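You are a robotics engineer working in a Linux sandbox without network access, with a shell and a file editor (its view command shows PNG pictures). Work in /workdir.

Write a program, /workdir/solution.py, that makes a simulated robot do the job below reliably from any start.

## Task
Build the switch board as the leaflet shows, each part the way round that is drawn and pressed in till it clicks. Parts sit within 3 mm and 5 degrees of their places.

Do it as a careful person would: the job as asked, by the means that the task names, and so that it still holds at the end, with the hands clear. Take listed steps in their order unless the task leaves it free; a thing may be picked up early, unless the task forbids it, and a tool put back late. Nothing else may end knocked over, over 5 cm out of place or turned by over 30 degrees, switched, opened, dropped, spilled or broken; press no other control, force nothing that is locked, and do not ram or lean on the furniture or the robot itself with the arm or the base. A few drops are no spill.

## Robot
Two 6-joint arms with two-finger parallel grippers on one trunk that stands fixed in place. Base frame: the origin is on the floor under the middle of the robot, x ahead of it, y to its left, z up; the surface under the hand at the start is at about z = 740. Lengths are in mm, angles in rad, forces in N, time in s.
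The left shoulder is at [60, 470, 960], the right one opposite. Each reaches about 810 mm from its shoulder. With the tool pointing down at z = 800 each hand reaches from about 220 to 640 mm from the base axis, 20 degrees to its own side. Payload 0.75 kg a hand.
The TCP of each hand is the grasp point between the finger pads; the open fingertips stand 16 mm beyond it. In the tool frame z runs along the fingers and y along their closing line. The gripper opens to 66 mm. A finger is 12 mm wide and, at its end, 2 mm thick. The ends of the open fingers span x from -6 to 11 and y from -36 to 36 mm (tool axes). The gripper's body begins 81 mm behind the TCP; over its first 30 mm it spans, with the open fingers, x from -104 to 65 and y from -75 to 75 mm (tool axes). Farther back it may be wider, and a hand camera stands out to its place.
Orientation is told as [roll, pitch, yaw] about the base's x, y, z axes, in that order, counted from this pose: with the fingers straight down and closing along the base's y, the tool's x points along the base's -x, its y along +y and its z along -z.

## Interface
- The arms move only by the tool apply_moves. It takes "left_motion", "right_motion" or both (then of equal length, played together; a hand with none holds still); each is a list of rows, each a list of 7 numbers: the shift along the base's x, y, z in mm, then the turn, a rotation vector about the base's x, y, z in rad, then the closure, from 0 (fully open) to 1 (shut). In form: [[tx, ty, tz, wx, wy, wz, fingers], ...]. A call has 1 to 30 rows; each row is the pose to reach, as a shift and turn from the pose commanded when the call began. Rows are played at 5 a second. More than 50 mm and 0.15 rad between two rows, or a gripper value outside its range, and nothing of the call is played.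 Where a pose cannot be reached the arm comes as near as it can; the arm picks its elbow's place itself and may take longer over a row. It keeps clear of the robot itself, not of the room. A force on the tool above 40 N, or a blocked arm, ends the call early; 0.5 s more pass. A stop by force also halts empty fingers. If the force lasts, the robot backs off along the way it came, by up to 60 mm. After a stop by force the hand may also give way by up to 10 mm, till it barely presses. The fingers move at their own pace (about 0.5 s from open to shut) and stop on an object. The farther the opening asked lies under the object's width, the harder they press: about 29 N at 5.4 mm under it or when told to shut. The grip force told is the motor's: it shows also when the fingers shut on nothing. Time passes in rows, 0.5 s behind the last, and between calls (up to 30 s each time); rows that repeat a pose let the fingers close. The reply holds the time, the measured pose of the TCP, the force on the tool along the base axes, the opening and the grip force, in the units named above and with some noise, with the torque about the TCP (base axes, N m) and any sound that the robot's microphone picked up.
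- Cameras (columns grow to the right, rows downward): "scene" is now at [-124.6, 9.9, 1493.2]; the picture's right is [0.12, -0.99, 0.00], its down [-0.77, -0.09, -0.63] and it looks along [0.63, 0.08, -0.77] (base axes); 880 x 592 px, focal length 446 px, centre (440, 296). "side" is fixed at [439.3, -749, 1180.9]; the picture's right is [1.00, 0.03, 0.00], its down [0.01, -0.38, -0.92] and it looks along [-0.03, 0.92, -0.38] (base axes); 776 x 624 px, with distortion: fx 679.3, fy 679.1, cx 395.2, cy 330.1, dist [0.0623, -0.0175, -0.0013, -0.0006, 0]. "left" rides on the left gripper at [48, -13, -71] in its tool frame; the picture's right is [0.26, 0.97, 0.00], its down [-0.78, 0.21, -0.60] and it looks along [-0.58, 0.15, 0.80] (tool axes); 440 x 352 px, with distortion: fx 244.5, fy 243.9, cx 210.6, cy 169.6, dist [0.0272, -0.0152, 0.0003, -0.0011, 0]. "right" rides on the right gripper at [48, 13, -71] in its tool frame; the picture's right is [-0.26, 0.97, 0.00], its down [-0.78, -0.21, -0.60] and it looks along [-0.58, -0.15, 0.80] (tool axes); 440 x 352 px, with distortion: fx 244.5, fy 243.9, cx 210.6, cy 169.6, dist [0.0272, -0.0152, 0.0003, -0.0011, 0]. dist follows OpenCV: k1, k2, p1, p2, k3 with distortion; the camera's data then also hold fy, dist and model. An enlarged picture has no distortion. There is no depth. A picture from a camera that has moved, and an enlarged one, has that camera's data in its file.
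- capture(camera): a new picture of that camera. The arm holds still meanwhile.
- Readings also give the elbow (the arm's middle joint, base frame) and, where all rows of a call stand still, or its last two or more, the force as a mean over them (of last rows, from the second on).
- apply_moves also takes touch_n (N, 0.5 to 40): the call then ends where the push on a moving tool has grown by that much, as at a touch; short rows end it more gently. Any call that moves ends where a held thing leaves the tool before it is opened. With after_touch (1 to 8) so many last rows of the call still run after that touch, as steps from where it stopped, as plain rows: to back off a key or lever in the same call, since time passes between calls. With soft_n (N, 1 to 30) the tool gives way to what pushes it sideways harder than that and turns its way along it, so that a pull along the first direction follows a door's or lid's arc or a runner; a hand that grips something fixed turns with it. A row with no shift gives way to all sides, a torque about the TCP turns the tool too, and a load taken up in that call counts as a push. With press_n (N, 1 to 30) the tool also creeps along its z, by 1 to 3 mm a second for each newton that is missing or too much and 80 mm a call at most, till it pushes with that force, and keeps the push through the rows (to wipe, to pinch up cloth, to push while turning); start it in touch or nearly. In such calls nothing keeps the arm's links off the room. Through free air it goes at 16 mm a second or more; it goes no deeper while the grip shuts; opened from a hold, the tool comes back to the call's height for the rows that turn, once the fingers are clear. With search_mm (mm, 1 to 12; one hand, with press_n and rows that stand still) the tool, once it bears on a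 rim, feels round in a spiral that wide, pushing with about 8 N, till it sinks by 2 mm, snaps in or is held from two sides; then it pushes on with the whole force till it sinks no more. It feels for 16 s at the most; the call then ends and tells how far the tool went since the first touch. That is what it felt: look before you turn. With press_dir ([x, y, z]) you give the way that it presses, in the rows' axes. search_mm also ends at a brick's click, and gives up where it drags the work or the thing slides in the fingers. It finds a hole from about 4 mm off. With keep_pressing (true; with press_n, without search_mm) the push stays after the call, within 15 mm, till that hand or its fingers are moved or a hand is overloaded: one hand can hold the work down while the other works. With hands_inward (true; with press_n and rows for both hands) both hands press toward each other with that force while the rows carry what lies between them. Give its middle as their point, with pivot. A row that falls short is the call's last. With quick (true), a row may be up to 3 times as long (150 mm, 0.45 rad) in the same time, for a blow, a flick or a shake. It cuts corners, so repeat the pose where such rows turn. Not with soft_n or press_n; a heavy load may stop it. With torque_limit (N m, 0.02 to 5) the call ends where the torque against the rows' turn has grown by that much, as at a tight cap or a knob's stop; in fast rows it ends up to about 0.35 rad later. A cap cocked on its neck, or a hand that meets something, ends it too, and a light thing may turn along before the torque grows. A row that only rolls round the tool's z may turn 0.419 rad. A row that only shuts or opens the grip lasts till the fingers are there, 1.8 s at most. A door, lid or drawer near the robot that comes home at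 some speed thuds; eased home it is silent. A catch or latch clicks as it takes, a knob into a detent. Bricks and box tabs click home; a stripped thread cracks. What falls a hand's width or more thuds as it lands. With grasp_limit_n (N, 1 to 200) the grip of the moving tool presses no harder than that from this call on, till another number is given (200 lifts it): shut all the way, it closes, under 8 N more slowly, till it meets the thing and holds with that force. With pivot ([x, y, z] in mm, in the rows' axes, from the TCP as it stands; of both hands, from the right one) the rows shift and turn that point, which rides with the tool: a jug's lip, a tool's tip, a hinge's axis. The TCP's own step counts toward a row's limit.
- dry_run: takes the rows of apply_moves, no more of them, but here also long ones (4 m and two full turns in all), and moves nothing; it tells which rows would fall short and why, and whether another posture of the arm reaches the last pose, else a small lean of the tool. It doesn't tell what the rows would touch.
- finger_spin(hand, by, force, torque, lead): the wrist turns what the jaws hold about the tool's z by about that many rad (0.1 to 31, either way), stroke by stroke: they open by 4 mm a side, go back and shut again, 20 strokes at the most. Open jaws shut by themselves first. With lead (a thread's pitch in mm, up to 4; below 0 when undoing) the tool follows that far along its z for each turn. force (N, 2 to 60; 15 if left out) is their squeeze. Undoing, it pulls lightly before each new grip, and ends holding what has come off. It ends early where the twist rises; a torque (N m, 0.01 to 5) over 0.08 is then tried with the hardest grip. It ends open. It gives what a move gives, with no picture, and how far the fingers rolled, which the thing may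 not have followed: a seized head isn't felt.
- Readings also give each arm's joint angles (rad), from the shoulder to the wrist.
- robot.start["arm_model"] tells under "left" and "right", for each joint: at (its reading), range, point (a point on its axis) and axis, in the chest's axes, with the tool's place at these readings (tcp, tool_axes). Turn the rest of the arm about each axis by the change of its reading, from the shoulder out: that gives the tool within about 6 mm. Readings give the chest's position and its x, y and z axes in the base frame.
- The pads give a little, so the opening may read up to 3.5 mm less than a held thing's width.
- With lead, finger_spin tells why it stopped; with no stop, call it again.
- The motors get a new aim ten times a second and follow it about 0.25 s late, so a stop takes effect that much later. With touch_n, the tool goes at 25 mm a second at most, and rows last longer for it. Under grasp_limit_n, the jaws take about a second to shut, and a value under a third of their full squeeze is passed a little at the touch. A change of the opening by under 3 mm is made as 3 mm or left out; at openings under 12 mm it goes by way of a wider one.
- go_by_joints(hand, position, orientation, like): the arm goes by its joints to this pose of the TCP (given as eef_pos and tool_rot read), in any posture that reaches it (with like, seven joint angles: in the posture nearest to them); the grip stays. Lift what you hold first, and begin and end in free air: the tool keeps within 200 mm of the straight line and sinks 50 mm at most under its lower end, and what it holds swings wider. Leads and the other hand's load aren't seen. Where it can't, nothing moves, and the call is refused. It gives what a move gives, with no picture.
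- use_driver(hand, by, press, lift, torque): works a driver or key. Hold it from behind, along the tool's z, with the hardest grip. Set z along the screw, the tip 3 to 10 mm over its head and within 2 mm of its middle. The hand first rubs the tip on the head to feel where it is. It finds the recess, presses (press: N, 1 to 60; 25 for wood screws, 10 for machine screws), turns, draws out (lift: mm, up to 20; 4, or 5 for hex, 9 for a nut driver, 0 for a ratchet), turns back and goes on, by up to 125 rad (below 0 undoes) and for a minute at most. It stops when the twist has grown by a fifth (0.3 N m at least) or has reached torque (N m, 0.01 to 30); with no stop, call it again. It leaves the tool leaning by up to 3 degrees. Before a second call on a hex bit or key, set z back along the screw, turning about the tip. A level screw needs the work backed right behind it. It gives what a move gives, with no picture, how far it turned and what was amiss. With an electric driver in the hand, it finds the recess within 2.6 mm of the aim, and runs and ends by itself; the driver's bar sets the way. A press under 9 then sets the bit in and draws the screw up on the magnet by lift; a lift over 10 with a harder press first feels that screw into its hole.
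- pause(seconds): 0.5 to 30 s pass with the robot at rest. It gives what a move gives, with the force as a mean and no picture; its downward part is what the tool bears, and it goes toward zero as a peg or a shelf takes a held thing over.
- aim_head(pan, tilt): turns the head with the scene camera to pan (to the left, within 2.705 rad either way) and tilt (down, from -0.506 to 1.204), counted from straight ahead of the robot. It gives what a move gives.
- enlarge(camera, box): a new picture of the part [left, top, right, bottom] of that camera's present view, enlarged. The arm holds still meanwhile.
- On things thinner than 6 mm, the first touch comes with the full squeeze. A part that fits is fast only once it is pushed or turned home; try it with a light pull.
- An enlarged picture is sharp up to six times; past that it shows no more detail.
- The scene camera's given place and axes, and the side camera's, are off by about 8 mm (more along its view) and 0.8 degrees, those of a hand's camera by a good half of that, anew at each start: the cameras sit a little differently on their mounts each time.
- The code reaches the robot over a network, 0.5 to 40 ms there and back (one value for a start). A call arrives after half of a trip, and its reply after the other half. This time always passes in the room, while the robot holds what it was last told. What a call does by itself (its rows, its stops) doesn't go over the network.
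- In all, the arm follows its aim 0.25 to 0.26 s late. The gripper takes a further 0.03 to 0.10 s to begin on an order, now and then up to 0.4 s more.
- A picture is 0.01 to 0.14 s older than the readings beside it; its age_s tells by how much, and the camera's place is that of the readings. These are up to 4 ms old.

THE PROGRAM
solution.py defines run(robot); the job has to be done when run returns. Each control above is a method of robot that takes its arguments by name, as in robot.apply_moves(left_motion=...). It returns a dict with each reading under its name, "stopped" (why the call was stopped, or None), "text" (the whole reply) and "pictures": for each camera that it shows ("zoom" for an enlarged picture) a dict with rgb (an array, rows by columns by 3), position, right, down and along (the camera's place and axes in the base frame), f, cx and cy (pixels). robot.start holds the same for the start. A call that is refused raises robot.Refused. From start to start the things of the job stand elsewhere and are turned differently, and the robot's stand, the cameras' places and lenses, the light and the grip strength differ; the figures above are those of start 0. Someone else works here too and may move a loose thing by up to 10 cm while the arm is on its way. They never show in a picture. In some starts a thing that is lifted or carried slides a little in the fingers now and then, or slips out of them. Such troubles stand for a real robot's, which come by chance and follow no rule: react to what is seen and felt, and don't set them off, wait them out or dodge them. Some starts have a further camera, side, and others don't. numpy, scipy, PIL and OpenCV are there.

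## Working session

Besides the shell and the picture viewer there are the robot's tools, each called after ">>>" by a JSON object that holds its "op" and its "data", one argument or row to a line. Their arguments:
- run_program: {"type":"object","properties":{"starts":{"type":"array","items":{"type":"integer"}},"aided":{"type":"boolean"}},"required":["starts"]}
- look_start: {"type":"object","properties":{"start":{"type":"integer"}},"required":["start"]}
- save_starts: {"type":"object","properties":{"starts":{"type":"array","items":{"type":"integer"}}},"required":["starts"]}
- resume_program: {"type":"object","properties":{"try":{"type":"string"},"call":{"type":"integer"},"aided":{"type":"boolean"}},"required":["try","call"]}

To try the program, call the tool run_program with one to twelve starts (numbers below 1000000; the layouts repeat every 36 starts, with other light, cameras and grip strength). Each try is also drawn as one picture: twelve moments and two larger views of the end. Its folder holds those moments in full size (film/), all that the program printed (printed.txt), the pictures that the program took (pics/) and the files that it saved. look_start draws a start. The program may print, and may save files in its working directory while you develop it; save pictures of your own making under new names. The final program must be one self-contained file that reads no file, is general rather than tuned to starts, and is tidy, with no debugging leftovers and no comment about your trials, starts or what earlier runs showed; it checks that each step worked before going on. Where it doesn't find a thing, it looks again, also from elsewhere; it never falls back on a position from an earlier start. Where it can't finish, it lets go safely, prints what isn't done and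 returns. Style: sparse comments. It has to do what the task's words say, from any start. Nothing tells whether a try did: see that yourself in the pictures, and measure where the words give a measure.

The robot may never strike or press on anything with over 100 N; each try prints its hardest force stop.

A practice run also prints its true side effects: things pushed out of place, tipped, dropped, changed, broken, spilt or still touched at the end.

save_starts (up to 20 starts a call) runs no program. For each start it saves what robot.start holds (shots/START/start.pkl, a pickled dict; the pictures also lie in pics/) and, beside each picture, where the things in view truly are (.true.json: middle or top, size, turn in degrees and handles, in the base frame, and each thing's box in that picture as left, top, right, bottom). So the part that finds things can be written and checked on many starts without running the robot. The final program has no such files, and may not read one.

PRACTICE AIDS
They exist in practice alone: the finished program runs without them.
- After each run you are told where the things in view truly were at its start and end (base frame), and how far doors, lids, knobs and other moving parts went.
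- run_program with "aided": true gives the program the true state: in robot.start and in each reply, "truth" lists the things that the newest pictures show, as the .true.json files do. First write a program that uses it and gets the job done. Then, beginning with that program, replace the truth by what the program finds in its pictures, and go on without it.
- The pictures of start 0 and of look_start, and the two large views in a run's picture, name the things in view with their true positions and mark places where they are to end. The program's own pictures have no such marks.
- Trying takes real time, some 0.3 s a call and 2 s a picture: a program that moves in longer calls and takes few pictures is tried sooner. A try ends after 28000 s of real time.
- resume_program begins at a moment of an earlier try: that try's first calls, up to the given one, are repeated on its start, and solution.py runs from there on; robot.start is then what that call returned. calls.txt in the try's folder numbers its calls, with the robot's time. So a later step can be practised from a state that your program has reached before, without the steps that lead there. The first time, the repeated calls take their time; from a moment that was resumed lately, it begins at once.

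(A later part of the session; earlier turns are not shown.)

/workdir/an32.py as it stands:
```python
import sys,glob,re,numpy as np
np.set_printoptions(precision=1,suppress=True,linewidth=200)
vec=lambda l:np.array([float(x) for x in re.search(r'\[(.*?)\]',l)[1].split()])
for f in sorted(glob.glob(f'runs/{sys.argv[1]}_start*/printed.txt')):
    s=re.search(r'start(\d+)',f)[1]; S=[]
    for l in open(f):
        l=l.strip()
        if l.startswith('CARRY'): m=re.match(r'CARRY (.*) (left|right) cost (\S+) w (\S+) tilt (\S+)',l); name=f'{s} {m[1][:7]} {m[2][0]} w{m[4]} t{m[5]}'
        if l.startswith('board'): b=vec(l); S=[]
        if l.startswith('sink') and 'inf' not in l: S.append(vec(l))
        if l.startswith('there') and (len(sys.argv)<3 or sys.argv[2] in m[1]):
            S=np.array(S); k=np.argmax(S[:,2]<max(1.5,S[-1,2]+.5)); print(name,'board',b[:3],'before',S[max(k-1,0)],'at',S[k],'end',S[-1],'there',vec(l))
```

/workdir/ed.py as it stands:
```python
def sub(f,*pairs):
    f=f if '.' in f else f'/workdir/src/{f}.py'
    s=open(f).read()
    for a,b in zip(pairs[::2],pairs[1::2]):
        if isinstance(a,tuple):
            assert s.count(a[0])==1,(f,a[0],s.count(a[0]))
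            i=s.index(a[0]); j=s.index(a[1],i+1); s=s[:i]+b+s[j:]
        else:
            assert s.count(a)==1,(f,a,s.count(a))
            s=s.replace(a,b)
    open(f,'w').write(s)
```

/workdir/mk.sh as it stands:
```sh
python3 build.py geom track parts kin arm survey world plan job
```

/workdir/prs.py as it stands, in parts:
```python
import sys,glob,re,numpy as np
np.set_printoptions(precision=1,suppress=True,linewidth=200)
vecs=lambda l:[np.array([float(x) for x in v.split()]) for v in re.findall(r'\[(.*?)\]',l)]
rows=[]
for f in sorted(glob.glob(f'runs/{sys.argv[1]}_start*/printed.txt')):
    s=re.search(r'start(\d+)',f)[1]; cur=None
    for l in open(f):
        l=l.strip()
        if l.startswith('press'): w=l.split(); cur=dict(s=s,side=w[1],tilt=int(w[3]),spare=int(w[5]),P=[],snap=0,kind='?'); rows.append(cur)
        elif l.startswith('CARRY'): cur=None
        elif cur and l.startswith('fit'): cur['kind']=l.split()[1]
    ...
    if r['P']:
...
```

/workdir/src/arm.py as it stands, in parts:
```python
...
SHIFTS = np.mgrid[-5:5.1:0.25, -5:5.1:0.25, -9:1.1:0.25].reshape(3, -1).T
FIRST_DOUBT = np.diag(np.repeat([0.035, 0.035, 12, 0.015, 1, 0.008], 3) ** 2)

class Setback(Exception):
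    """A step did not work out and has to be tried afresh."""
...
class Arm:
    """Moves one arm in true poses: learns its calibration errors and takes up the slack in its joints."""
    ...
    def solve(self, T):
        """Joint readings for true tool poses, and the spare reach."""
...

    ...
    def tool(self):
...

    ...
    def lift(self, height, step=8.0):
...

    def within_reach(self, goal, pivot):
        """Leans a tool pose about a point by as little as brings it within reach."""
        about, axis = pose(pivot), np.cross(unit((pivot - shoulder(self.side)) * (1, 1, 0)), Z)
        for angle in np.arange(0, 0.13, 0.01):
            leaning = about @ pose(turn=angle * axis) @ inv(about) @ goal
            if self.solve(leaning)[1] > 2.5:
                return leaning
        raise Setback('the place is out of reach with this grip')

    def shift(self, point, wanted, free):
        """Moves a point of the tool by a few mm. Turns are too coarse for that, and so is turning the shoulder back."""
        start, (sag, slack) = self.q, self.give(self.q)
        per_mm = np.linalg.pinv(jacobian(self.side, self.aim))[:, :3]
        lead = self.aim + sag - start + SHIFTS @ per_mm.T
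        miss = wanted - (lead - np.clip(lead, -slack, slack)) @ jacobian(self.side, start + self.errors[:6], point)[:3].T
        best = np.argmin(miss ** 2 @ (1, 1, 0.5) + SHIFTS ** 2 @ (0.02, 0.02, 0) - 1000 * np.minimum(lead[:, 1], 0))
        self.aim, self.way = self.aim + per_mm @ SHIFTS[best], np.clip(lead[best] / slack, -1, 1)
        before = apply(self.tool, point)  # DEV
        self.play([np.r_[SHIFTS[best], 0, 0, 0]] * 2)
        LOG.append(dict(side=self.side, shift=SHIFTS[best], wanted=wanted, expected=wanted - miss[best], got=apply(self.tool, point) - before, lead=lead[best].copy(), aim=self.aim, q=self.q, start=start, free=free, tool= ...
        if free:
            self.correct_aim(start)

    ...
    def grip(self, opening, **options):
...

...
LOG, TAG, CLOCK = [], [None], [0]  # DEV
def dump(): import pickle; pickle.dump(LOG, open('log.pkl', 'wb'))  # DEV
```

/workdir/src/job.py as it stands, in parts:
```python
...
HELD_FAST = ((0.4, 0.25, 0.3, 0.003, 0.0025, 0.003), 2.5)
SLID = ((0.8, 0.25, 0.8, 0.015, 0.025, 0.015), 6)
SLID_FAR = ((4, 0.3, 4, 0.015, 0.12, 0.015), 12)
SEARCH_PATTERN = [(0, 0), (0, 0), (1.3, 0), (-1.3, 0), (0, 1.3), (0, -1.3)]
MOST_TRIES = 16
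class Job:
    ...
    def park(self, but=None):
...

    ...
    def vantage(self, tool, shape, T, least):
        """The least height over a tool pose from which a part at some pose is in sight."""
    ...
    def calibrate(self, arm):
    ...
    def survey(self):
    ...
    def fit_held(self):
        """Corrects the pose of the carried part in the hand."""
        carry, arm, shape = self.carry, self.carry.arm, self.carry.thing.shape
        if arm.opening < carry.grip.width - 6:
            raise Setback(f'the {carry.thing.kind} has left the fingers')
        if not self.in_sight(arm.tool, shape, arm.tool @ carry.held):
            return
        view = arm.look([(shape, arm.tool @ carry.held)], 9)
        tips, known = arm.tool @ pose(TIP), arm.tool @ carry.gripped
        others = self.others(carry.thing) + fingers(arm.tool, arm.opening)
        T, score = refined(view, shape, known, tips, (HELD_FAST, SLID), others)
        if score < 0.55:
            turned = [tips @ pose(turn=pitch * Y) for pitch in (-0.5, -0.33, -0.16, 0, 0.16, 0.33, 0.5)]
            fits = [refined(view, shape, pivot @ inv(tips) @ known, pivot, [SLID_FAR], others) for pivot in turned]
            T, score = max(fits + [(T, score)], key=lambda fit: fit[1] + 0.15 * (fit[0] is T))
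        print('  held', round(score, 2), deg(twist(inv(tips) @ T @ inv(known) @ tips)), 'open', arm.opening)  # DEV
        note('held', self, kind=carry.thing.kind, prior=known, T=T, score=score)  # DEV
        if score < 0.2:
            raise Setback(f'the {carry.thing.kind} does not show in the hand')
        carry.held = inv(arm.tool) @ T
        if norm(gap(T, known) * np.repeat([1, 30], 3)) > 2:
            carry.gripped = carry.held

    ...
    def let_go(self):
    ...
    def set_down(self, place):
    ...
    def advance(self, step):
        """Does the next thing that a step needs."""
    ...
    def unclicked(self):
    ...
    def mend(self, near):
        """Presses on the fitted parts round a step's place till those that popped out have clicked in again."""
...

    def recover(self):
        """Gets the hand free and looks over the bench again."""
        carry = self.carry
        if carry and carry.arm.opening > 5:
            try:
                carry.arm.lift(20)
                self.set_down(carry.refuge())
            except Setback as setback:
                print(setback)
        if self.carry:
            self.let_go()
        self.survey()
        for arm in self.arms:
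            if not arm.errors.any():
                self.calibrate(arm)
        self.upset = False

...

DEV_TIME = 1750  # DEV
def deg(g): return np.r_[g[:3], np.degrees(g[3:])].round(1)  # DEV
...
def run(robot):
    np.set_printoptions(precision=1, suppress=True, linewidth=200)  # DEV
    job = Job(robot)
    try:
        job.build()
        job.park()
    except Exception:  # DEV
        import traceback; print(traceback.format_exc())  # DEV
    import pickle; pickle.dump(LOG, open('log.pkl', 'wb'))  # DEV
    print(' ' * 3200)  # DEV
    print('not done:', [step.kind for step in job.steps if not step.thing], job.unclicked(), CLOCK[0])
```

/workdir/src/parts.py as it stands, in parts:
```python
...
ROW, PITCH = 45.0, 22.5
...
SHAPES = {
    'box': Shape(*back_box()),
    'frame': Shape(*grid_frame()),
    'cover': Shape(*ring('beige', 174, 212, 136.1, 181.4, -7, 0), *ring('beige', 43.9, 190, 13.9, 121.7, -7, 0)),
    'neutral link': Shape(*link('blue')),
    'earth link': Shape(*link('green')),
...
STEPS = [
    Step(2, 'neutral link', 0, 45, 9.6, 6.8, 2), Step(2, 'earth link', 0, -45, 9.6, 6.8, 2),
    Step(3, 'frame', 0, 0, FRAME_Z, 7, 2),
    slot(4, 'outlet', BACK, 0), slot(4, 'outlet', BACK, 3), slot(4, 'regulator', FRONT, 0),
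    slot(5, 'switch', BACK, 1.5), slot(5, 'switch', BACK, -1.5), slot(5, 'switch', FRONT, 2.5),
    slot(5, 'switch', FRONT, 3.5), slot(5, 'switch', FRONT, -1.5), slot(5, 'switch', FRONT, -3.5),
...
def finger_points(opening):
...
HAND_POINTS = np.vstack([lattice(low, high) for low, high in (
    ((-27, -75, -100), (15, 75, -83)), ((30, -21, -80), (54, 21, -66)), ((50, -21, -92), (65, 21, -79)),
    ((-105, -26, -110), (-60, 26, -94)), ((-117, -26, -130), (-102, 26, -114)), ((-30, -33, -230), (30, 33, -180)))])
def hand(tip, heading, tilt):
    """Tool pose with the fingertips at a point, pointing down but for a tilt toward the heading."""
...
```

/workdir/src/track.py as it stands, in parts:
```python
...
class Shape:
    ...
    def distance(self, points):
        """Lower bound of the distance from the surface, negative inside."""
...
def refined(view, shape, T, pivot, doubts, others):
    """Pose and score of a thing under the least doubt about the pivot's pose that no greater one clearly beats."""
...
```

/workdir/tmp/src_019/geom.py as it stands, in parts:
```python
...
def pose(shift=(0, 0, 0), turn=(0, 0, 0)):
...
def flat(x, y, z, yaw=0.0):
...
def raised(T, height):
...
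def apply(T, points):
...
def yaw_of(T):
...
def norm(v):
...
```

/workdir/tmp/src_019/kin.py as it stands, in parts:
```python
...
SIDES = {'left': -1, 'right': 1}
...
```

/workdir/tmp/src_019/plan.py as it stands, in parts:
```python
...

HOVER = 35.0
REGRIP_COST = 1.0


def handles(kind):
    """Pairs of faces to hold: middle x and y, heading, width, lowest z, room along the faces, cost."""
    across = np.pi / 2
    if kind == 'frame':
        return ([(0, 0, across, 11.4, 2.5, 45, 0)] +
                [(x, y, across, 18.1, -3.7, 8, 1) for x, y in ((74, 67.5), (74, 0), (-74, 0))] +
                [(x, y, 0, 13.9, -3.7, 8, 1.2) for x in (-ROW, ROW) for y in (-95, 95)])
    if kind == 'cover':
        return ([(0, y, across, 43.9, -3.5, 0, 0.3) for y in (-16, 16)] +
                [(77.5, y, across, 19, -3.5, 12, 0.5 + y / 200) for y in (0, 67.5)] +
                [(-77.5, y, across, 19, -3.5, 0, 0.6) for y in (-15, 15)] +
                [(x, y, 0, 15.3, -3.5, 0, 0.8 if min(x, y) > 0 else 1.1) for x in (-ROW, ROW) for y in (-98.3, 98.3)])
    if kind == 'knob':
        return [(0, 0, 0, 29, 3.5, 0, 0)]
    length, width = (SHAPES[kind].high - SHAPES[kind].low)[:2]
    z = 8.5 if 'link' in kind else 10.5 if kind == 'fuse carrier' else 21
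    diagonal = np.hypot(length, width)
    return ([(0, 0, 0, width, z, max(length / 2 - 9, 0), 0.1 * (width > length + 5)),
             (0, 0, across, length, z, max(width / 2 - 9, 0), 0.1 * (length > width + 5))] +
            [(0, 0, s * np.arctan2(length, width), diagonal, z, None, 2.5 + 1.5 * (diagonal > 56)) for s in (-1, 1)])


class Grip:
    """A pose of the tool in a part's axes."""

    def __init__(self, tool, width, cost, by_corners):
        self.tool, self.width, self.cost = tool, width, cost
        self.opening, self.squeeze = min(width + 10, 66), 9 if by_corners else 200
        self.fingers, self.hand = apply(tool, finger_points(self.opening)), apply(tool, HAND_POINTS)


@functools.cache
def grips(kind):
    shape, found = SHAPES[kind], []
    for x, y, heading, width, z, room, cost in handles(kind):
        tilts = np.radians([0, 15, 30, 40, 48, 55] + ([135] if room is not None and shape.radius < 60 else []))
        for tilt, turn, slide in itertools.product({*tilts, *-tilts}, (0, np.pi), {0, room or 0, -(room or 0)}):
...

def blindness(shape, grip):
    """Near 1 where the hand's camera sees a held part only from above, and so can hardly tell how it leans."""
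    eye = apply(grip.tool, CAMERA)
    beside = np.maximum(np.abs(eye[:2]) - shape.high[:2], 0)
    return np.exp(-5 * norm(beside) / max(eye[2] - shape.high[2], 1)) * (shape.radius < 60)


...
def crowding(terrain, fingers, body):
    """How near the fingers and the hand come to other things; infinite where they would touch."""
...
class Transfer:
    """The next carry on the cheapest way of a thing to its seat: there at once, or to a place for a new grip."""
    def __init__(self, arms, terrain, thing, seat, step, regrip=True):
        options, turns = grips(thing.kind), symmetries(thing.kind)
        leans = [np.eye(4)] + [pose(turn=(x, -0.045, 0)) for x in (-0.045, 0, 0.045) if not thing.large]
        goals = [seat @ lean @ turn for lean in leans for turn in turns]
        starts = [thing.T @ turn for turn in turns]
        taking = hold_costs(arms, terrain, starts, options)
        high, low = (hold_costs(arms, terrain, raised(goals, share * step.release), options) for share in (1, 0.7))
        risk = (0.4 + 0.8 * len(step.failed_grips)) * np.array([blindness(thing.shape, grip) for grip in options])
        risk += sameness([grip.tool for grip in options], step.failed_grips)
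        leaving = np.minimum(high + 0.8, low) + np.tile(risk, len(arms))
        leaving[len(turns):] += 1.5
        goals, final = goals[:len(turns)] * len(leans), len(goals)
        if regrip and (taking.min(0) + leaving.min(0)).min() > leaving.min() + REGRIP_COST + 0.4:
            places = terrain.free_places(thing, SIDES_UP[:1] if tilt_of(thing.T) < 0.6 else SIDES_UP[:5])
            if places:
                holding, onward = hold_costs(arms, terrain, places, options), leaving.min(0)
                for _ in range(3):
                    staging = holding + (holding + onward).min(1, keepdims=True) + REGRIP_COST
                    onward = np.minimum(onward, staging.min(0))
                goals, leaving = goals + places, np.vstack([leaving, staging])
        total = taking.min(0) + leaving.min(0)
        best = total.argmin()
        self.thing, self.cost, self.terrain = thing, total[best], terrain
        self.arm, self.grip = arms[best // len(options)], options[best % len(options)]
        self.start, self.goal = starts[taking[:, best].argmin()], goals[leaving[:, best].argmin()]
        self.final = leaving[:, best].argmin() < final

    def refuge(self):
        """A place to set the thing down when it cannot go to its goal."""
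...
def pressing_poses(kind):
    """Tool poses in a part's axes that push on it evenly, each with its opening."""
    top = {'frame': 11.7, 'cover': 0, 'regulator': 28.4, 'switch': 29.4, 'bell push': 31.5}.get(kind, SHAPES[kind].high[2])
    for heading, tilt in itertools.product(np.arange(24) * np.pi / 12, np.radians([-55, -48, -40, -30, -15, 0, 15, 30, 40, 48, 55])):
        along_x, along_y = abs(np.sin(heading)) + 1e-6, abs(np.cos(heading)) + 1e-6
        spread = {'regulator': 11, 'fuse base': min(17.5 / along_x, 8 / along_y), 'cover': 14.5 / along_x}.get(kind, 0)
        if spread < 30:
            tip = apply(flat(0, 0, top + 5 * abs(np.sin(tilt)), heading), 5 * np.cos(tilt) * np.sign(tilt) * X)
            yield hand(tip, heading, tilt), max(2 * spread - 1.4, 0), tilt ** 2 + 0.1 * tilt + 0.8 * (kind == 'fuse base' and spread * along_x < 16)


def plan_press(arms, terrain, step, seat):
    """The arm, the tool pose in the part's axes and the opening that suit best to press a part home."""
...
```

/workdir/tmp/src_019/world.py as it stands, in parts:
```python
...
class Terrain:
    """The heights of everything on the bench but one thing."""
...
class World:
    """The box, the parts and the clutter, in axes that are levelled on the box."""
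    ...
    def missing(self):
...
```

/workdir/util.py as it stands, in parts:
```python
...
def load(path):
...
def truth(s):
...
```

```bash
cd /workdir && export OMP_NUM_THREADS=1 OPENBLAS_NUM_THREADS=1 && cat > mkworld.py <<'E'
from bundle import *
from plan import *
import time,glob
def tiles(s):
    if 0<s<13: return pickle.load(open(f'runs/012_start{s}/log.pkl','rb'))['tiles']
    if s in (0,13,30): return [load(f'runs/005_start{s}/pics/{k:03d}_zoom.png') for k in range(4,12)]
    d=sorted(glob.glob(f'runs/0[1-9]*_start{s}'))[-1]
    return [load(f) for f in sorted(glob.glob(d+'/pics/*_zoom.png'),key=lambda f:int(f.split('/')[-1].split('_')[0]))[:8]]
if __name__=='__main__':
  for s in map(int,sys.argv[1:]):
    t0=time.time(); w=World(); w.survey(tiles(s)); w.scenery=0
    B=np.array([min((x.T[:2,3] for x in w.things),key=lambda p:norm(p-t['centre'][:2]))-t['centre'][:2] for t in truth(s%36)]); w.offset=np.median(B,0)
    print(s,w.missing(),(w.things[0].T[:2,3]-w.offset).round(),'resid',norm(B-w.offset).max().round(),'minq',round(min(t.quality for t in w.things[1:]),2),round(time.time()-t0),flush=True)
    pickle.dump(w,open(f'tmp/w{s%36}.pkl','wb'))
E
python - <<'E'
from util import *
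import numpy as np
for s in range(36):
    f=[t for t in truth(s) if 'frame' in t['name']][0]; print(s,(np.array(f['centre'][:2])-(30,300)).round().astype(int).tolist(),end='; ')
E
(timeout 560 python mkworld.py 14 15 16 17 18 19 20 21 > tmp/a.txt 2>&1 &); timeout 560 python mkworld.py 22 23 24 25 26 27 28 29; sleep 20; cat tmp/a.txt
```

```text
0 [559, 85]; 1 [555, 186]; 2 [548, -21]; 3 [554, 23]; 4 [550, -25]; 5 [498, 5]; 6 [579, 95]; 7 [535, -256]; 8 [604, 243]; 9 [500, 125]; 10 [547, 130]; 11 [567, 204]; 12 [584, 8]; 13 [600, 25]; 14 [599, 66]; 15 [500, 175]; 16 [500, 75]; 17 [498, 55]; 18 [583, 141]; 19 [510, 170]; 20 [542, 17]; 21 [550, -25]; 22 [566, 49]; 23 [550, 175]; 24 [596, 130]; 25 [500, 64]; 26 [558, 273]; 27 [500, 25]; 28 [581, -13]; 29 [550, 25]; 30 [657, 123]; 31 [602, 85]; 32 [548, 29]; 33 [549, 30]; 34 [712, -49]; 35 [552, -8]; 22 [] [554. -10.] resid 2.0 minq 0.3 40
23 [] [554. 190.] resid 2.0 minq 0.35 33
24 [] [603. 138.] resid 5.0 minq 0.32 33
25 [] [503.  88.] resid 6.0 minq 0.37 31
26 [] [554. 190.] resid 1.0 minq 0.32 30
27 [] [504.  40.] resid 2.0 minq 0.31 29
28 [] [554. -10.] resid 2.0 minq 0.35 33
29 [] [555.  41.] resid 4.0 minq 0.24 30
14 [] [604.  88.] resid 6.0 minq 0.33 32
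15 [] [504. 189.] resid 2.0 minq 0.37 30
16 [] [502.  88.] resid 6.0 minq 0.26 39
17 [] [504.  89.] resid 2.0 minq 0.33 34
18 [] [554. 140.] resid 3.0 minq 0.34 32
19 [] [504. 141.] resid 5.0 minq 0.34 22
20 [] [554. -10.] resid 2.0 minq 0.34 35
21 [] [554.  -9.] resid 3.0 minq 0.25 36
```

```bash
cd /workdir && export OMP_NUM_THREADS=1 OPENBLAS_NUM_THREADS=1 && cat > an35.py <<'E'
from bundle import *
from plan import *
for s in list(range(14))+list(range(30,36)):
    if s<14 or s==30:
        w=pickle.load(open(f'tmp/w{s}.pkl','rb')); print(s,(w.things[0].T[:2,3]-w.offset).round(),end='; '); continue
    p=pickle.load(open(f'shots/{s}/start.pkl','rb'))['pictures']['scene']; w=World(); w.survey([p])
    B=np.array([min((x.T[:2,3] for x in w.things),key=lambda p:norm(p-t['centre'][:2]))-t['centre'][:2] for t in truth(s%36)]); w.offset=np.median(B,0); w.scenery=0
    print(); print(s,w.missing(),(w.things[0].T[:2,3]-w.offset).round(),norm(B-w.offset).max().round(),[(t.kind,t.T[:2,3].round(),round(np.degrees(yaw_of(t.T)))) for t in w.things[1:3]]); pickle.dump(w,open(f'tmp/w{s}.pkl','wb'))
E
python an35.py
cat > pl1.py <<'E'
from bundle import *
from plan import *
import time
def mkarm(side,w):
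    a=Arm.__new__(Arm); a.side=side; a.errors=np.zeros(18); a.errors[6:8]=w.offset; a.parked=False; a.q=np.zeros(6); return a
def describe(t):
    g=t.grip; T=t.goal@g.tool; q,sp=t.arm.solve(T); q0,sp0=t.arm.solve(t.start@g.tool)
    tilt=np.degrees(np.arccos(-g.tool[2,2]))*np.sign(-g.tool[2,0]+1e-9)
    return f"{t.arm.side[0]} {t.cost:.1f} w{g.width:.0f} t{tilt:.0f} s{sp0:.0f},{sp:.0f}{'' if t.final else ' stage'}"
def world(s):
    w=pickle.load(open(f'tmp/w{s}.pkl','rb'))
    for t in w.things: t.shape=SHAPES[t.kind]
    return w
if __name__=='__main__':
  for s in map(int,sys.argv[1:]):
    w=world(s); arms=[mkarm(k,w) for k in SIDES]; box=w.things[0]; t0=time.time(); n=0; out=''
    for st in STEPS:
        seat=box.T@st.place; c=[t for t in w.loose if t.kind==st.kind]
        if not c: continue
        th=min(c,key=lambda t:Transfer(arms,Terrain(w,t),t,seat,st,False).cost); d=[]
        for k in range(5):
            t=Transfer(arms,Terrain(w,th),th,seat,st); n+=1; d.append(t); th.T=t.goal
            if t.final or not np.isfinite(t.cost): break
        th.T=seat
        try: a,tool,o=plan_press(arms,Terrain(w,th),st,seat); sp=a.solve(seat@tool)[1]; pr=f' P{np.degrees(np.arccos(-tool[2,2])):.0f} s{sp:.0f}'
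        except Setback: sp,pr=-1,' NOPRESS'
        if d[-1].cost>2 or d[0].cost>4 or sp<20: out+=f'\n   {st.kind} {st.place[:2,3].round()}: '+' > '.join(map(describe,d))+pr
        w.fitted.append(th)
    print('==',s,(box.T[:2,3]-w.offset).round(),'carries',n,round(time.time()-t0),out,flush=True)
E
(timeout 500 python pl1.py 10 13 30 12 14 24 8 > tmp/a.txt 2>&1 &); timeout 400 python pl1.py 31 34 28 20 32 33 35; sleep 10; cat tmp/a.txt
```

```text
0 [554. 141.]; 1 [504. 140.]; 2 [554. -11.]; 3 [504. -11.]; 4 [554. -11.]; 5 [504.  39.]; 6 [554.  91.]; 7 [ 504. -259.]; 8 [555. 191.]; 9 [504. 142.]; 10 [604.  39.]; 11 [504. 140.]; 12 [555.  43.]; 13 [604.  40.]; 30 [604.  92.]; Traceback (most recent call last):
  File "/workdir/an35.py", line 6, in <module>
    p=pickle.load(open(f'shots/{s}/start.pkl','rb'))['pictures']['scene']; w=World(); w.survey([p])
                                                                                      ~~~~~~~~^^^^^
  File "/workdir/src/world.py", line 96, in survey
    self.find_box(view)
    ~~~~~~~~~~~~~^^^^^^
  File "/workdir/src/world.py", line 127, in find_box
    raise Setback('the box is not in sight')
arm.Setback: the box is not in sight
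Traceback (most recent call last):
  File "/workdir/pl1.py", line 16, in <module>
    w=world(s); arms=[mkarm(k,w) for k in SIDES]; box=w.things[0]; t0=time.time(); n=0; out=''
  File "/workdir/pl1.py", line 11, in world
    w=pickle.load(open(f'tmp/w{s}.pkl','rb'))
                  ~~~~^^^^^^^^^^^^^^^^^^^^^^
FileNotFoundError: [Errno 2] No such file or directory: 'tmp/w31.pkl'
```

```bash
cd /workdir && export OMP_NUM_THREADS=1 OPENBLAS_NUM_THREADS=1 && timeout 400 python pl1.py 28 20 2 21 29; sleep 45; cat tmp/a.txt
```

```text
== 28 [554. -10.] carries 23 21 
   outlet [45.  0.]: r 2.2 w44 t-48 s324,10 P48 s36
== 20 [554. -10.] carries 22 17 
   outlet [45.  0.]: r 2.0 w44 t48 s211,8 P48 s37
   fuse base [ 45. -56.]: r 2.2 w44 t55 s56,8 P48 s41
== 2 [554. -11.] carries 22 19 
== 21 [554.  -9.] carries 22 19 
   fuse base [ 45. -56.]: r 2.1 w22 t30 s73,18 P48 s39
== 29 [555.  41.] carries 25 23 
   earth link [  0. -45.]: l 3.3 w14 t40 s114,3 P40 s44
   switch [ 45. -34.]: l 2.3 w22 t55 s65,10 P48 s39
   fuse base [ 45. -56.]: r 2.4 w22 t55 s138,18 P48 s37
== 10 [604.  39.] carries 27 27 
   neutral link [ 0. 45.]: r 4.4 w50 t-15 s100,55 stage > l 3.3 w50 t30 s103,12 P40 s49
   earth link [  0. -45.]: l inf w50 t0 s-81,-125 P48 s30
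   outlet [45.  0.]: l 4.5 w44 t30 s26,113 stage > l 2.6 w44 t55 s71,4 P48 s22
   switch [ 45. -34.]: l inf w22 t0 s-252,-151 P55 s14
   fuse base [ 45. -56.]: r 6.7 w50 t55 s21,-2 P48 s12
   neon [ 45. -79.]: l 4.1 w22 t-15 s130,70 stage > r 3.1 w22 t55 s69,4 P48 s26
   fuse carrier [ 45. -56.]: l 9.1 w14 t15 s176,91 stage > r 8.0 w35 t55 s59,-3 P55 s24
== 13 [604.  40.] carries 23 22 
   earth link [  0. -45.]: l inf w50 t0 s90,-124 P48 s23
   outlet [45.  0.]: l 3.1 w44 t55 s249,5 P48 s23
   switch [ 45. -34.]: l inf w22 t0 s-182,-150 P55 s16
   fuse base [ 45. -56.]: r 7.0 w50 t55 s194,-3 P48 s11
   neon [ 45. -79.]: l 4.2 w22 t15 s121,80 stage > r 3.2 w22 t55 s68,4 P48 s26
   fuse carrier [ 45. -56.]: l inf w14 t0 s258,-164 P55 s23
== 30 [604.  92.] carries 26 29 
   earth link [  0. -45.]: l 4.4 w50 t-30 s74,149 stage > l 3.1 w52 t-40 s113,26 P40 s40
   fuse base [ 45. -56.]: r 5.8 w22 t-30 s41,55 stage > l 4.6 w50 t55 s80,7 P48 s19
   neon [ 45. -79.]: l 8.0 w50 t55 s55,-4 P48 s8
   fuse carrier [ 45. -56.]: l 5.1 w35 t55 s122,6 P48 s21
   cover [0. 0.]: r 2.2 w19 t55 s78,24 P30 s39
== 12 [555.  43.] carries 24 22 
   earth link [  0. -45.]: l 3.2 w14 t40 s151,4 P40 s43
   switch [ 45. -34.]: l 2.0 w22 t55 s232,10 P48 s33
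   fuse base [ 45. -56.]: r 2.6 w22 t48 s146,12 P48 s36
== 14 [604.  88.] carries 27 25 
   earth link [  0. -45.]: l 3.5 w52 t-40 s250,26 P40 s40
   fuse base [ 45. -56.]: l 4.8 w22 t55 s167,0 P48 s18
   neon [ 45. -79.]: l inf w22 t0 s218,-148 P55 s17
   fuse carrier [ 45. -56.]: l 4.7 w14 t55 s144,-2 P48 s20
   cover [0. 0.]: r 2.1 w19 t-48 s97,28 P30 s38
== 24 [603. 138.] carries 23 15 
   earth link [  0. -45.]: l 3.1 w52 t-30 s138,38 P30 s39
   neon [ 45. -79.]: l 2.2 w22 t55 s196,21 P48 s33
== 8 [555. 191.] carries 22 13 
```

```bash
cd /workdir && export OMP_NUM_THREADS=1 OPENBLAS_NUM_THREADS=1 && cat > pl2.py <<'E'
from pl1 import *
def options(kind):
    shape=SHAPES[kind]; out=[]
    for x,y,heading,width,z,room,cost in handles(kind):
      for tw in ((0,.12,.24) if room is None else (0,)):
        h=heading-np.sign(heading)*tw*(-1 if 'link' in kind else 1)
        for tilt,turn,slide in itertools.product(np.radians([30,35,40,44,48,55,62,68,-30,-35,-40,-44,-48,-55]),(0,np.pi),{0,room or 0,-(room or 0)}):
            if slide*tilt<=0:
                ahead=slide+((6*np.sin(tilt)*abs(np.sin(tilt))+np.sign(tilt)*width/2*tw*(.8)) if room is None else 0)
                tip=apply(flat(x,y,z+5*abs(np.sin(tilt)),h+turn),ahead*X); g=Grip(hand(tip,h+turn,tilt),width,0,room is None); g.name=f'w{width:.0f}'+(f'tw{tw}' if tw else ''); g.tilt=round(np.degrees(tilt)); out.append(g)
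    return out
for s in map(int,sys.argv[1:]):
    w=world(s); arms=[mkarm(k,w) for k in SIDES]; box=w.things[0]; print('==',s)
    for k,st in enumerate(STEPS):
        seat=box.T@st.place; th=[t for t in w.loose if t.kind==st.kind][0]
        if k in (1,3,7,12,13,16):
            ter=Terrain(w,th); G=options(st.kind); res={}
            for a,b in itertools.product((0,.06,.12,.18),(0,.06)):
              for sx in (-1,1):
                lean=pose(turn=(sx*b,-a,0) if 'link' in st.kind else (sx*a,-b,0)); P=raised(seat,st.release)@lean; T=np.array([P@g.tool for g in G])
                c=np.isfinite(crowding(ter,np.array([apply(P,g.fingers) for g in G]),np.array([apply(P,g.hand) for g in G])))
                for arm in arms:
                    sp=arm.solve(T)[1]
                    for g,v,ok in zip(G,sp,c):
                        key=(g.name,a,b)
                        if ok and v>res.get(key,(-99,))[0]: res[key]=(round(v),arm.side[0],g.tilt)
            if max(v[0] for (n,a,b),v in res.items() if a==b==0 and n in('w22','w44','w14'))<12:
              print(st.kind)
              for n in dict.fromkeys(g.name for g in G):
                row=[res.get((n,a,b),(-99,'',0)) for b in (0,.06) for a in (0,.06,.12,.18)]
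                if max(r[0] for r in row)>0: print('  ',n,' '.join(f'{r[0]}{r[1]}{r[2]}' for r in row))
        th.T=seat; w.fitted.append(th)
E
python pl2.py 10 13 14
```

```text
== 10
earth link
   w52 -9l-40 -12l-35 -16l-30 -990 -2l-40 2l-40 0l-35 -4l-30
   w52tw0.12 -4l-40 -8l-35 -13l-30 -990 9l-44 7l-40 4l-35 0l-30
   w52tw0.24 -1l-40 -5l-35 -11l-30 -990 5l-40 1l-35 -4l-30 -990
outlet
   w44 11l62 17l62 22l62 27l62 11l-55 17l-55 23l-55 29l55
   w63 41l62 38l62 41l68 40l55 39l55 43l62 43l55 39l48
   w63tw0.12 41l62 43l62 39l55 42l55 38l55 42l62 44l55 39l48
   w63tw0.24 37l62 40l62 37l55 40l55 34l55 38l55 41l55 44l55
switch
   w22 -17l-55 -10l-55 -4l-55 2l-55 -14l-55 -8l-55 -2l-55 -5r55
   w50 -5r62 -4r68 -4r68 -6r62 1l55 2l55 2l62 0l48
   w50tw0.12 3r62 5r68 5r62 3r55 8l55 8r62 9l62 7r55
   w50tw0.24 8r62 10r62 8r-55 8r55 12l55 11r-55 13r-55 13r55
fuse base
   w22 -9r-55 -2r-55 4r-55 10r-55 -15r-55 0r-55 6r-55 12r-55
   w50 8r68 8r68 7r68 6r68 12r62 12r68 12r68 11r68
   w50tw0.12 17r68 16r68 16r62 16r62 20r68 20r62 20r68 19r55
   w50tw0.24 23r68 23r68 23r62 23r62 -1l55 26r62 26r62 25r62
neon
   w22 8r-55 14r-55 21r-55 27r-55 11r-55 17r-55 23r-55 28r-55
   w50 18r68 19r68 18r68 17r68 23r62 23r68 23r68 22r68
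   w50tw0.12 29r68 29r68 28r68 27r62 32r62 32r68 31r-55 30r55
   w50tw0.24 35r68 35r68 35r62 35r62 38r68 38r62 38r62 37r62
fuse carrier
   w14 -12r-55 -6r-55 -1r-55 5r-55 -10r-55 -4r-55 1r-55 7r-55
   w35 3r68 4r68 4r68 0r55 7r62 8r68 6r-55 5r55
   w35tw0.12 15r68 15r68 14r68 12r62 17r68 17r62 16r-55 15r55
   w35tw0.24 22r68 22r68 22r62 21r62 25r68 25r62 24r62 23r55
== 13
earth link
   w52 -8l-40 -12l-35 -16l-30 -990 4l-44 3l-40 0l-35 -3l-30
   w52tw0.12 -3l-40 -7l-35 -12l-30 -990 10l-44 8l-40 5l-35 1l-30
   w52tw0.24 0l-40 -5l-35 -10l-30 -990 6l-40 11l-40 7l-35 -990
outlet
   w44 11l62 17l62 23l62 28l62 11l-55 18l-55 24l-55 29l55
   w63 42l62 40l62 42l68 42l55 40l55 44l62 45l55 40l48
   w63tw0.12 42l62 44l62 41l55 43l55 39l55 43l55 45l55 41l48
   w63tw0.24 38l62 41l62 38l55 41l55 35l55 39l55 42l55 45l55
switch
   w22 -16l-55 -10l-55 -3l-55 3l-55 -14l-55 -8l-55 -2l-55 -4l-55
   w50 -4l55 -2l55 -3l62 -5l48 2l55 4l55 3l62 2l48
   w50tw0.12 3l55 6l55 5l62 3l48 9l55 7r62 11l62 9l48
   w50tw0.24 8l55 11l55 10l62 8l48 13l55 10l55 11r-55 14l48
fuse base
   w22 -9r-55 -2r-55 4r-55 10r-55 -15r-55 0r-55 6r-55 12r-55
   w50 6r68 7r68 6r68 4r68 10r62 11r68 11r68 10r68
   w50tw0.12 16r68 16r68 15r62 14r62 19r62 19r62 19r68 18r55
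   w50tw0.24 22r68 22r68 22r62 22r62 11r-48 25r62 25r62 24r62
neon
   w22 8r-55 14r-55 20r-55 26r-55 10r-55 17r-55 22r-55 28r-55
   w50 17r68 17r68 17r68 16r68 21r62 21r68 22r68 21r68
   w50tw0.12 27r68 27r68 26r62 25r62 30r68 31r68 31r68 29r68
   w50tw0.24 34r68 34r68 34r62 33r62 36r68 37r68 37r62 36r55
fuse carrier
   w14 -13r-55 -7r-55 -1r-55 5r-55 -10r-55 -5r-55 1r-55 6r-55
   w35 2r68 2r68 2r68 -1r55 6r62 6r68 5r-55 4r55
   w35tw0.12 13r68 14r68 13r68 10r-55 16r62 16r62 15r62 14r55
   w35tw0.24 21r68 21r68 20r62 20r62 23r68 23r62 23r62 22r55
== 14
earth link
   w50 -14l30 -7l30 -990 -990 3l35 10l35 8l30 -990
   w14 -16l44 -7l44 1l40 10l40 -16l48 -7l48 1l44 10l35
   w52 27l-40 23l-35 19l-30 -990 33l-40 30l-35 26l-30 32l-30
   w52tw0.12 31l-40 27l-35 22l-30 -990 37l-40 33l-35 29l-30 35l-30
   w52tw0.24 33l-40 28l-35 23l-30 -990 27l-35 34l-35 30l-30 -99l30
fuse base
   w22 4l-55 -2l-55 -9l-55 -16l-55 -2l-55 1l-55 -6l-55 -12l-55
   w50 7l55 9l55 9l62 7l62 14l55 11l55 15l62 13l62
   w50tw0.12 16l55 18l55 18l62 15l62 22l55 19l55 19l48 21l62
   w50tw0.24 21l55 24l55 24l62 20l62 27l55 24l55 24l48 26l48
neon
   w22 -12l-55 -6l-55 1l-55 7l-55 -10l-55 -4l-55 3l-55 0l-55
   w50 -4r68 -2l55 -2l62 -5l62 3l55 0r62 4l62 2l62
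   w50tw0.12 5r68 7l55 6l62 4r62 10l55 8r68 8r62 9l62
   w50tw0.24 10r68 12l55 10r62 10r62 12r68 12r62 13r62 15l48
fuse carrier
   w14 1l-55 6l-55 12l-55 -18l-55 3l-55 9l-55 9l-55 -15l-55
   w35 3l55 7l62 6l62 8l68 9l55 7l55 11l62 9l62
   w35tw0.12 13l55 15l55 16l62 14l62 19l55 17l55 15l48 19l62
   w35tw0.24 20l55 23l55 24l62 21l62 26l55 23l55 22l48 24l48
```

```bash
cd /workdir && export OMP_NUM_THREADS=1 OPENBLAS_NUM_THREADS=1 && cat src/geom.py | sed -n 12,70p && python - <<'E'
from ed import *
sub('plan',("HOVER = 35.0","def blindness"),'''HOVER = 35.0
REGRIP_COST = 1.0
TILTS = np.radians([-55, -48, -44, -40, -30, -15, 0, 15, 30, 40, 48, 55, 62])
Handle = collections.namedtuple('Handle', 'x y heading width z room cost skew', defaults=[None])


def handles(kind):
    """Pairs of faces or corners to hold. Room is the free length along faces, skew the offset of corners on the pads."""
    across = np.pi / 2
    if kind == 'frame':
        return ([Handle(0, 0, across, 11.4, 2.5, 45, 0)] +
                [Handle(x, y, across, 18.1, -3.7, 8, 1) for x, y in ((74, 67.5), (74, 0), (-74, 0))] +
                [Handle(x, y, 0, 13.9, -3.7, 8, 1.2) for x in (-ROW, ROW) for y in (-95, 95)])
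    if kind == 'cover':
        return ([Handle(0, y, across, 43.9, -3.5, 0, 0.3) for y in (-16, 16)] +
                [Handle(77.5, y, across, 19, -3.5, 12, 0.5 + y / 200) for y in (0, 67.5)] +
                [Handle(-77.5, y, across, 19, -3.5, 0, 0.6) for y in (-15, 15)] +
                [Handle(x, y, 0, 15.3, -3.5, 0, 0.8 if min(x, y) > 0 else 1.1) for x in (-ROW, ROW) for y in (-98.3, 98.3)])
    if kind == 'knob':
        return [Handle(0, 0, 0, 29, 3.5, 0, 0, 0)]
    length, width = (SHAPES[kind].high - SHAPES[kind].low)[:2]
    z = 8.5 if 'link' in kind else 10.5 if kind == 'fuse carrier' else 21
    found = [Handle(0, 0, 0, width, z, max(length / 2 - 9, 0), 0.1 * (width > length + 5)),
             Handle(0, 0, across, length, z, max(width / 2 - 9, 0), 0.1 * (length > width + 5))]
    diagonal = np.hypot(length, width)
    for side, (twisted, cost) in itertools.product((-1, 1), ((0, 2.5), (0.14, 3.7), (0.27, 6)) if diagonal < 56 else [(0, 4)]):
        heading = side * (np.arctan2(length, width) + twisted * np.sign(width - length))
        found.append(Handle(0, 0, heading, diagonal * np.cos(twisted), z - 5 * twisted, 0, cost, diagonal / 2 * twisted))
    return found


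class Grip:
    """A pose of the tool in a part's axes."""

    def __init__(self, tool, width, cost, by_corners):
        self.tool, self.width, self.cost, self.by_corners = tool, width, cost, by_corners
        self.opening, self.squeeze = min(width + 10, 66), 9 if by_corners else 200
        self.fingers, self.hand = apply(tool, finger_points(self.opening)), apply(tool, HAND_POINTS)


@functools.cache
def grips(kind):
    shape, found = SHAPES[kind], []
    for x, y, heading, width, z, room, cost, skew in handles(kind):
        by_corners = skew is not None and kind != 'knob'
        from_below = [] if by_corners or shape.radius > 60 else np.radians([-135, 135])
        for tilt, turn, slide in itertools.product([*TILTS, *from_below], (0, np.pi), {0, room, -room}):
            if slide * tilt <= 0 and (skew or 0) <= 10 * np.sin(tilt) ** 2:
                ahead = slide if skew is None else np.sign(tilt) * (6 * np.sin(tilt) ** 2 + 0.8 * skew)
                height = z + (5 * abs(np.sin(tilt)) if abs(tilt) < 2 else 2)
                tip = apply(flat(x, y, height, heading + turn), ahead * X)
                price = cost + 0.3 * abs(slide) / max(room, 13) + 0.25 * tilt ** 2
                found.append(Grip(hand(tip, heading + turn, tilt), width, price, by_corners))
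    return [grip for grip in found if shape.distance(grip.fingers).min() > 1 and shape.distance(grip.hand).min() > 6]


''',
"[pose(turn=(x, -0.045, 0)) for x in (-0.045, 0, 0.045) if not thing.large]","[pose(turn=0.07 * np.array([np.cos(a), -np.sin(a), 0])) for a in np.linspace(0, np.pi, 5) if not thing.large]",
"np.radians([-55, -48, -40, -30, -15, 0, 15, 30, 40, 48, 55])):","TILTS):")
sub('arm',("        about, axis = pose(pivot)","    def shift"),'''        leaning = pose(pivot) @ LEANS @ pose(-pivot) @ goal
        reached = self.solve(leaning)[1] > 2.5
        if not reached.any():
            raise Setback('the place is out of reach with this grip')
        return leaning[reached.argmax()]

''',"FIRST_DOUBT =","LEANS = np.array([pose(turn=turn / 70) for turn in sorted(np.mgrid[-7:8, -7:8, :1].reshape(3, -1).T, key=norm)])\nFIRST_DOUBT =")
sub('job',"SLID_FAR =","TWISTED = ((1.5, 0.5, 1.5, 0.06, 0.03, 0.06), 8)\nSLID_FAR =",
"T, score = refined(view, shape, known, tips, (HELD_FAST, SLID), others)","T, score = refined(view, shape, known, tips, (SLID, TWISTED) if carry.grip.by_corners else (HELD_FAST, SLID), others)")
E
(timeout 500 python pl1.py 10 30 12 > tmp/a.txt 2>&1 &); timeout 400 python pl1.py 13 14 29; sleep 15; cat tmp/a.txt
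```

```text
BENCH_Z = 740.0
BATTEN_Z = BENCH_Z + 14
X, Y, Z = np.eye(3)


# ---------------------------------------------------------------- poses

def pose(shift=(0, 0, 0), turn=(0, 0, 0)):
    T = np.eye(4)
    T[:3, :3] = cv2.Rodrigues(np.array(turn, float))[0]
    T[:3, 3] = shift
    return T


def flat(x, y, z, yaw=0.0):
    return pose((x, y, z), (0, 0, yaw))


def raised(T, height):
    return pose(height * Z) @ T


def inv(T):
    out = np.eye(4)
    out[:3, :3] = T[:3, :3].T
    out[:3, 3] = -T[:3, :3].T @ T[:3, 3]
    return out


def apply(T, points):
    return np.asarray(points, float) @ T[:3, :3].T + T[:3, 3]


def rotvec(T):
    return Rotation.from_matrix(T[:3, :3]).as_rotvec()


def twist(T):
    return np.r_[T[:3, 3], rotvec(T)]


def yaw_of(T):
    return np.arctan2(T[1, 0] - T[0, 1], T[0, 0] + T[1, 1])


def tilt_of(T):
    return np.arccos(np.clip(T[2, 2], -1, 1))


def wrap(angle, period=2 * np.pi):
    return (angle + period / 2) % period - period / 2


def norm(v):
    return np.linalg.norm(v, axis=-1)


def unit(v):
    return v / np.maximum(norm(v), 1e-9)[..., None]
== 13 [604.  40.] carries 24 35 
   earth link [  0. -45.]: l 7.5 w51 t-44 s168,4 P44 s22
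   outlet [45.  0.]: l 3.1 w44 t55 s249,5 P48 s23
   switch [ 45. -34.]: l 7.4 w49 t55 s210,1 P55 s16
   fuse base [ 45. -56.]: r 5.9 w50 t62 s196,1 P48 s11
   neon [ 45. -79.]: l 4.2 w22 t15 s121,80 stage > r 3.2 w22 t55 s68,4 P48 s26
   fuse carrier [ 45. -56.]: l 7.2 w14 t15 s251,84 stage > r 6.1 w35 t55 s43,6 P55 s23
== 14 [604.  88.] carries 27 35 
   earth link [  0. -45.]: l 3.5 w52 t-40 s250,26 P40 s40
   fuse base [ 45. -56.]: l 4.8 w22 t55 s167,0 P48 s18
   neon [ 45. -79.]: l 7.5 w49 t55 s85,2 P55 s17
   fuse carrier [ 45. -56.]: l 4.4 w14 t55 s144,-2 P48 s20
   cover [0. 0.]: r 2.1 w19 t-48 s97,28 P30 s38
== 29 [555.  41.] carries 25 27 
   earth link [  0. -45.]: l 3.0 w14 t40 s114,3 P40 s44
   switch [ 45. -34.]: l 2.3 w22 t55 s65,10 P44 s34
   fuse base [ 45. -56.]: r 2.4 w22 t55 s138,18 P44 s39
== 10 [604.  39.] carries 27 41 
   neutral link [ 0. 45.]: r 4.5 w50 t-15 s100,55 stage > l 3.3 w50 t30 s103,12 P40 s49
   earth link [  0. -45.]: l 8.7 w51 t-44 s37,3 P48 s30
   outlet [45.  0.]: l 4.3 w44 t30 s26,113 stage > l 2.5 w44 t62 s55,7 P48 s22
   switch [ 45. -34.]: r 8.0 w49 t62 s137,0 P55 s14
   fuse base [ 45. -56.]: r 6.4 w49 t55 s44,7 P48 s12
   neon [ 45. -79.]: l 4.1 w22 t-15 s130,70 stage > r 3.1 w22 t55 s69,4 P48 s26
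   fuse carrier [ 45. -56.]: l 6.9 w14 t15 s176,42 stage > r 5.9 w35 t55 s92,7 P55 s24
== 30 [604.  92.] carries 26 38 
   earth link [  0. -45.]: l 4.4 w50 t-30 s74,149 stage > l 3.1 w52 t-40 s113,26 P40 s40
   fuse base [ 45. -56.]: r 5.8 w22 t-30 s41,55 stage > l 4.6 w50 t55 s80,7 P48 s19
   neon [ 45. -79.]: l 7.1 w49 t55 s41,4 P48 s8
   fuse carrier [ 45. -56.]: l 4.8 w14 t55 s211,-3 P48 s21
   cover [0. 0.]: r 2.2 w19 t55 s78,24 P30 s39
== 12 [555.  43.] carries 24 21 
   earth link [  0. -45.]: l 3.2 w14 t40 s151,4 P40 s43
   switch [ 45. -34.]: l 2.0 w22 t55 s232,10 P44 s35
   fuse base [ 45. -56.]: r 2.6 w22 t48 s146,12 P44 s38
```

```bash
cd /workdir && export OMP_NUM_THREADS=1 OPENBLAS_NUM_THREADS=1 && python - <<'E'
from ed import *
sub('job',("    def recover(self):","DEV_TIME = "),'''    def free_hand(self):
        carry = self.carry
        if carry and carry.arm.opening > 5:
            try:
                carry.arm.lift(20)
                self.set_down(carry.refuge())
            except Setback as setback:
                print(setback)
        if self.carry:
            self.let_go()

    def recover(self):
        """Gets the hand free and looks over the bench again."""
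        self.free_hand()
        self.survey()
        for arm in self.arms:
            if not arm.errors.any():
                self.calibrate(arm)
        self.upset = False

    def next_step(self):
        waiting = [step for step in self.steps if not step.thing] or self.steps[-1:] * self.unclicked()
        waiting = [step for step in waiting if step.tries < MOST_TRIES or step.kind == 'frame']  # DEV
        due = [step for step in waiting if step.stage == waiting[0].stage and step.tries < MOST_TRIES]
        return min(due, key=lambda step: step.tries // 8, default=None)

    def build(self):
        while step := self.next_step():
            if not step.tries: print('STEP', step.kind, step.place[:2, 3]); step.began = CLOCK[0]  # DEV
            if CLOCK[0] > DEV_TIME: return  # DEV
            if CLOCK[0] > step.began + 330 and step.kind != 'frame': step.tries = 99; continue  # DEV
            dump()  # DEV
            step.tries += 1
            try:
                if self.upset:
                    self.recover()
                self.mend(step)
                if not step.thing:
                    self.advance(step)
                    self.mend(step)
            except Setback as setback:
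                print('SETBACK', setback)
                if 'no grip' in str(setback): step.tries = 99; continue  # DEV
                if 'in sight' in str(setback): step.tries += 6  # DEV
                self.upset = True

    def leave(self):
        for _ in range(3):
            try:
                self.free_hand()
                self.park()
            except Setback as setback:
                print(setback)


''',"DEV_TIME = 1750","DEV_TIME = 1950",
"""        job.build()
        job.park()
    except Exception:  # DEV
        import traceback; print(traceback.format_exc())  # DEV
    import pickle; pickle.dump(LOG, open('log.pkl', 'wb'))  # DEV
""","""        job.build()
    except Exception:  # DEV
        import traceback; print(traceback.format_exc())  # DEV
    finally:
        job.leave()
    dump()  # DEV
""","    print('not done:', [step.kind for step in job.steps if not step.thing], job.unclicked(), CLOCK[0])","""    import resource; u = resource.getrusage(0); print('MB', u.ru_maxrss >> 10, 'cpu', round(u.ru_utime), 't', CLOCK[0])  # DEV
    print('not done:', [step.kind for step in job.steps if not step.thing], job.unclicked())""")
E
sh mk.sh
(timeout 560 python fake.py 13 s > tmp/f13.txt 2>&1 &) ; timeout 560 python fake.py 22 s > tmp/f22.txt 2>&1; sleep 30; grep -h -E "SETBACK|HIT|Error|not done|MB" tmp/f13.txt tmp/f22.txt | uniq -c
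```

```text
      1 MB 274 cpu 4 t 8.6
      1 not done: ['neutral link', 'earth link', 'frame', 'outlet', 'outlet', 'regulator', 'switch', 'switch', 'switch', 'switch', 'switch', 'switch', 'fuse base', 'neon', 'aerial outlet', 'bell push', 'fuse carrier', 'knob', 'cover'] 0
      1 MB 274 cpu 4 t 8.6
      1 not done: ['neutral link', 'earth link', 'frame', 'outlet', 'outlet', 'regulator', 'switch', 'switch', 'switch', 'switch', 'switch', 'switch', 'fuse base', 'neon', 'aerial outlet', 'bell push', 'fuse carrier', 'knob', 'cover'] 0
```

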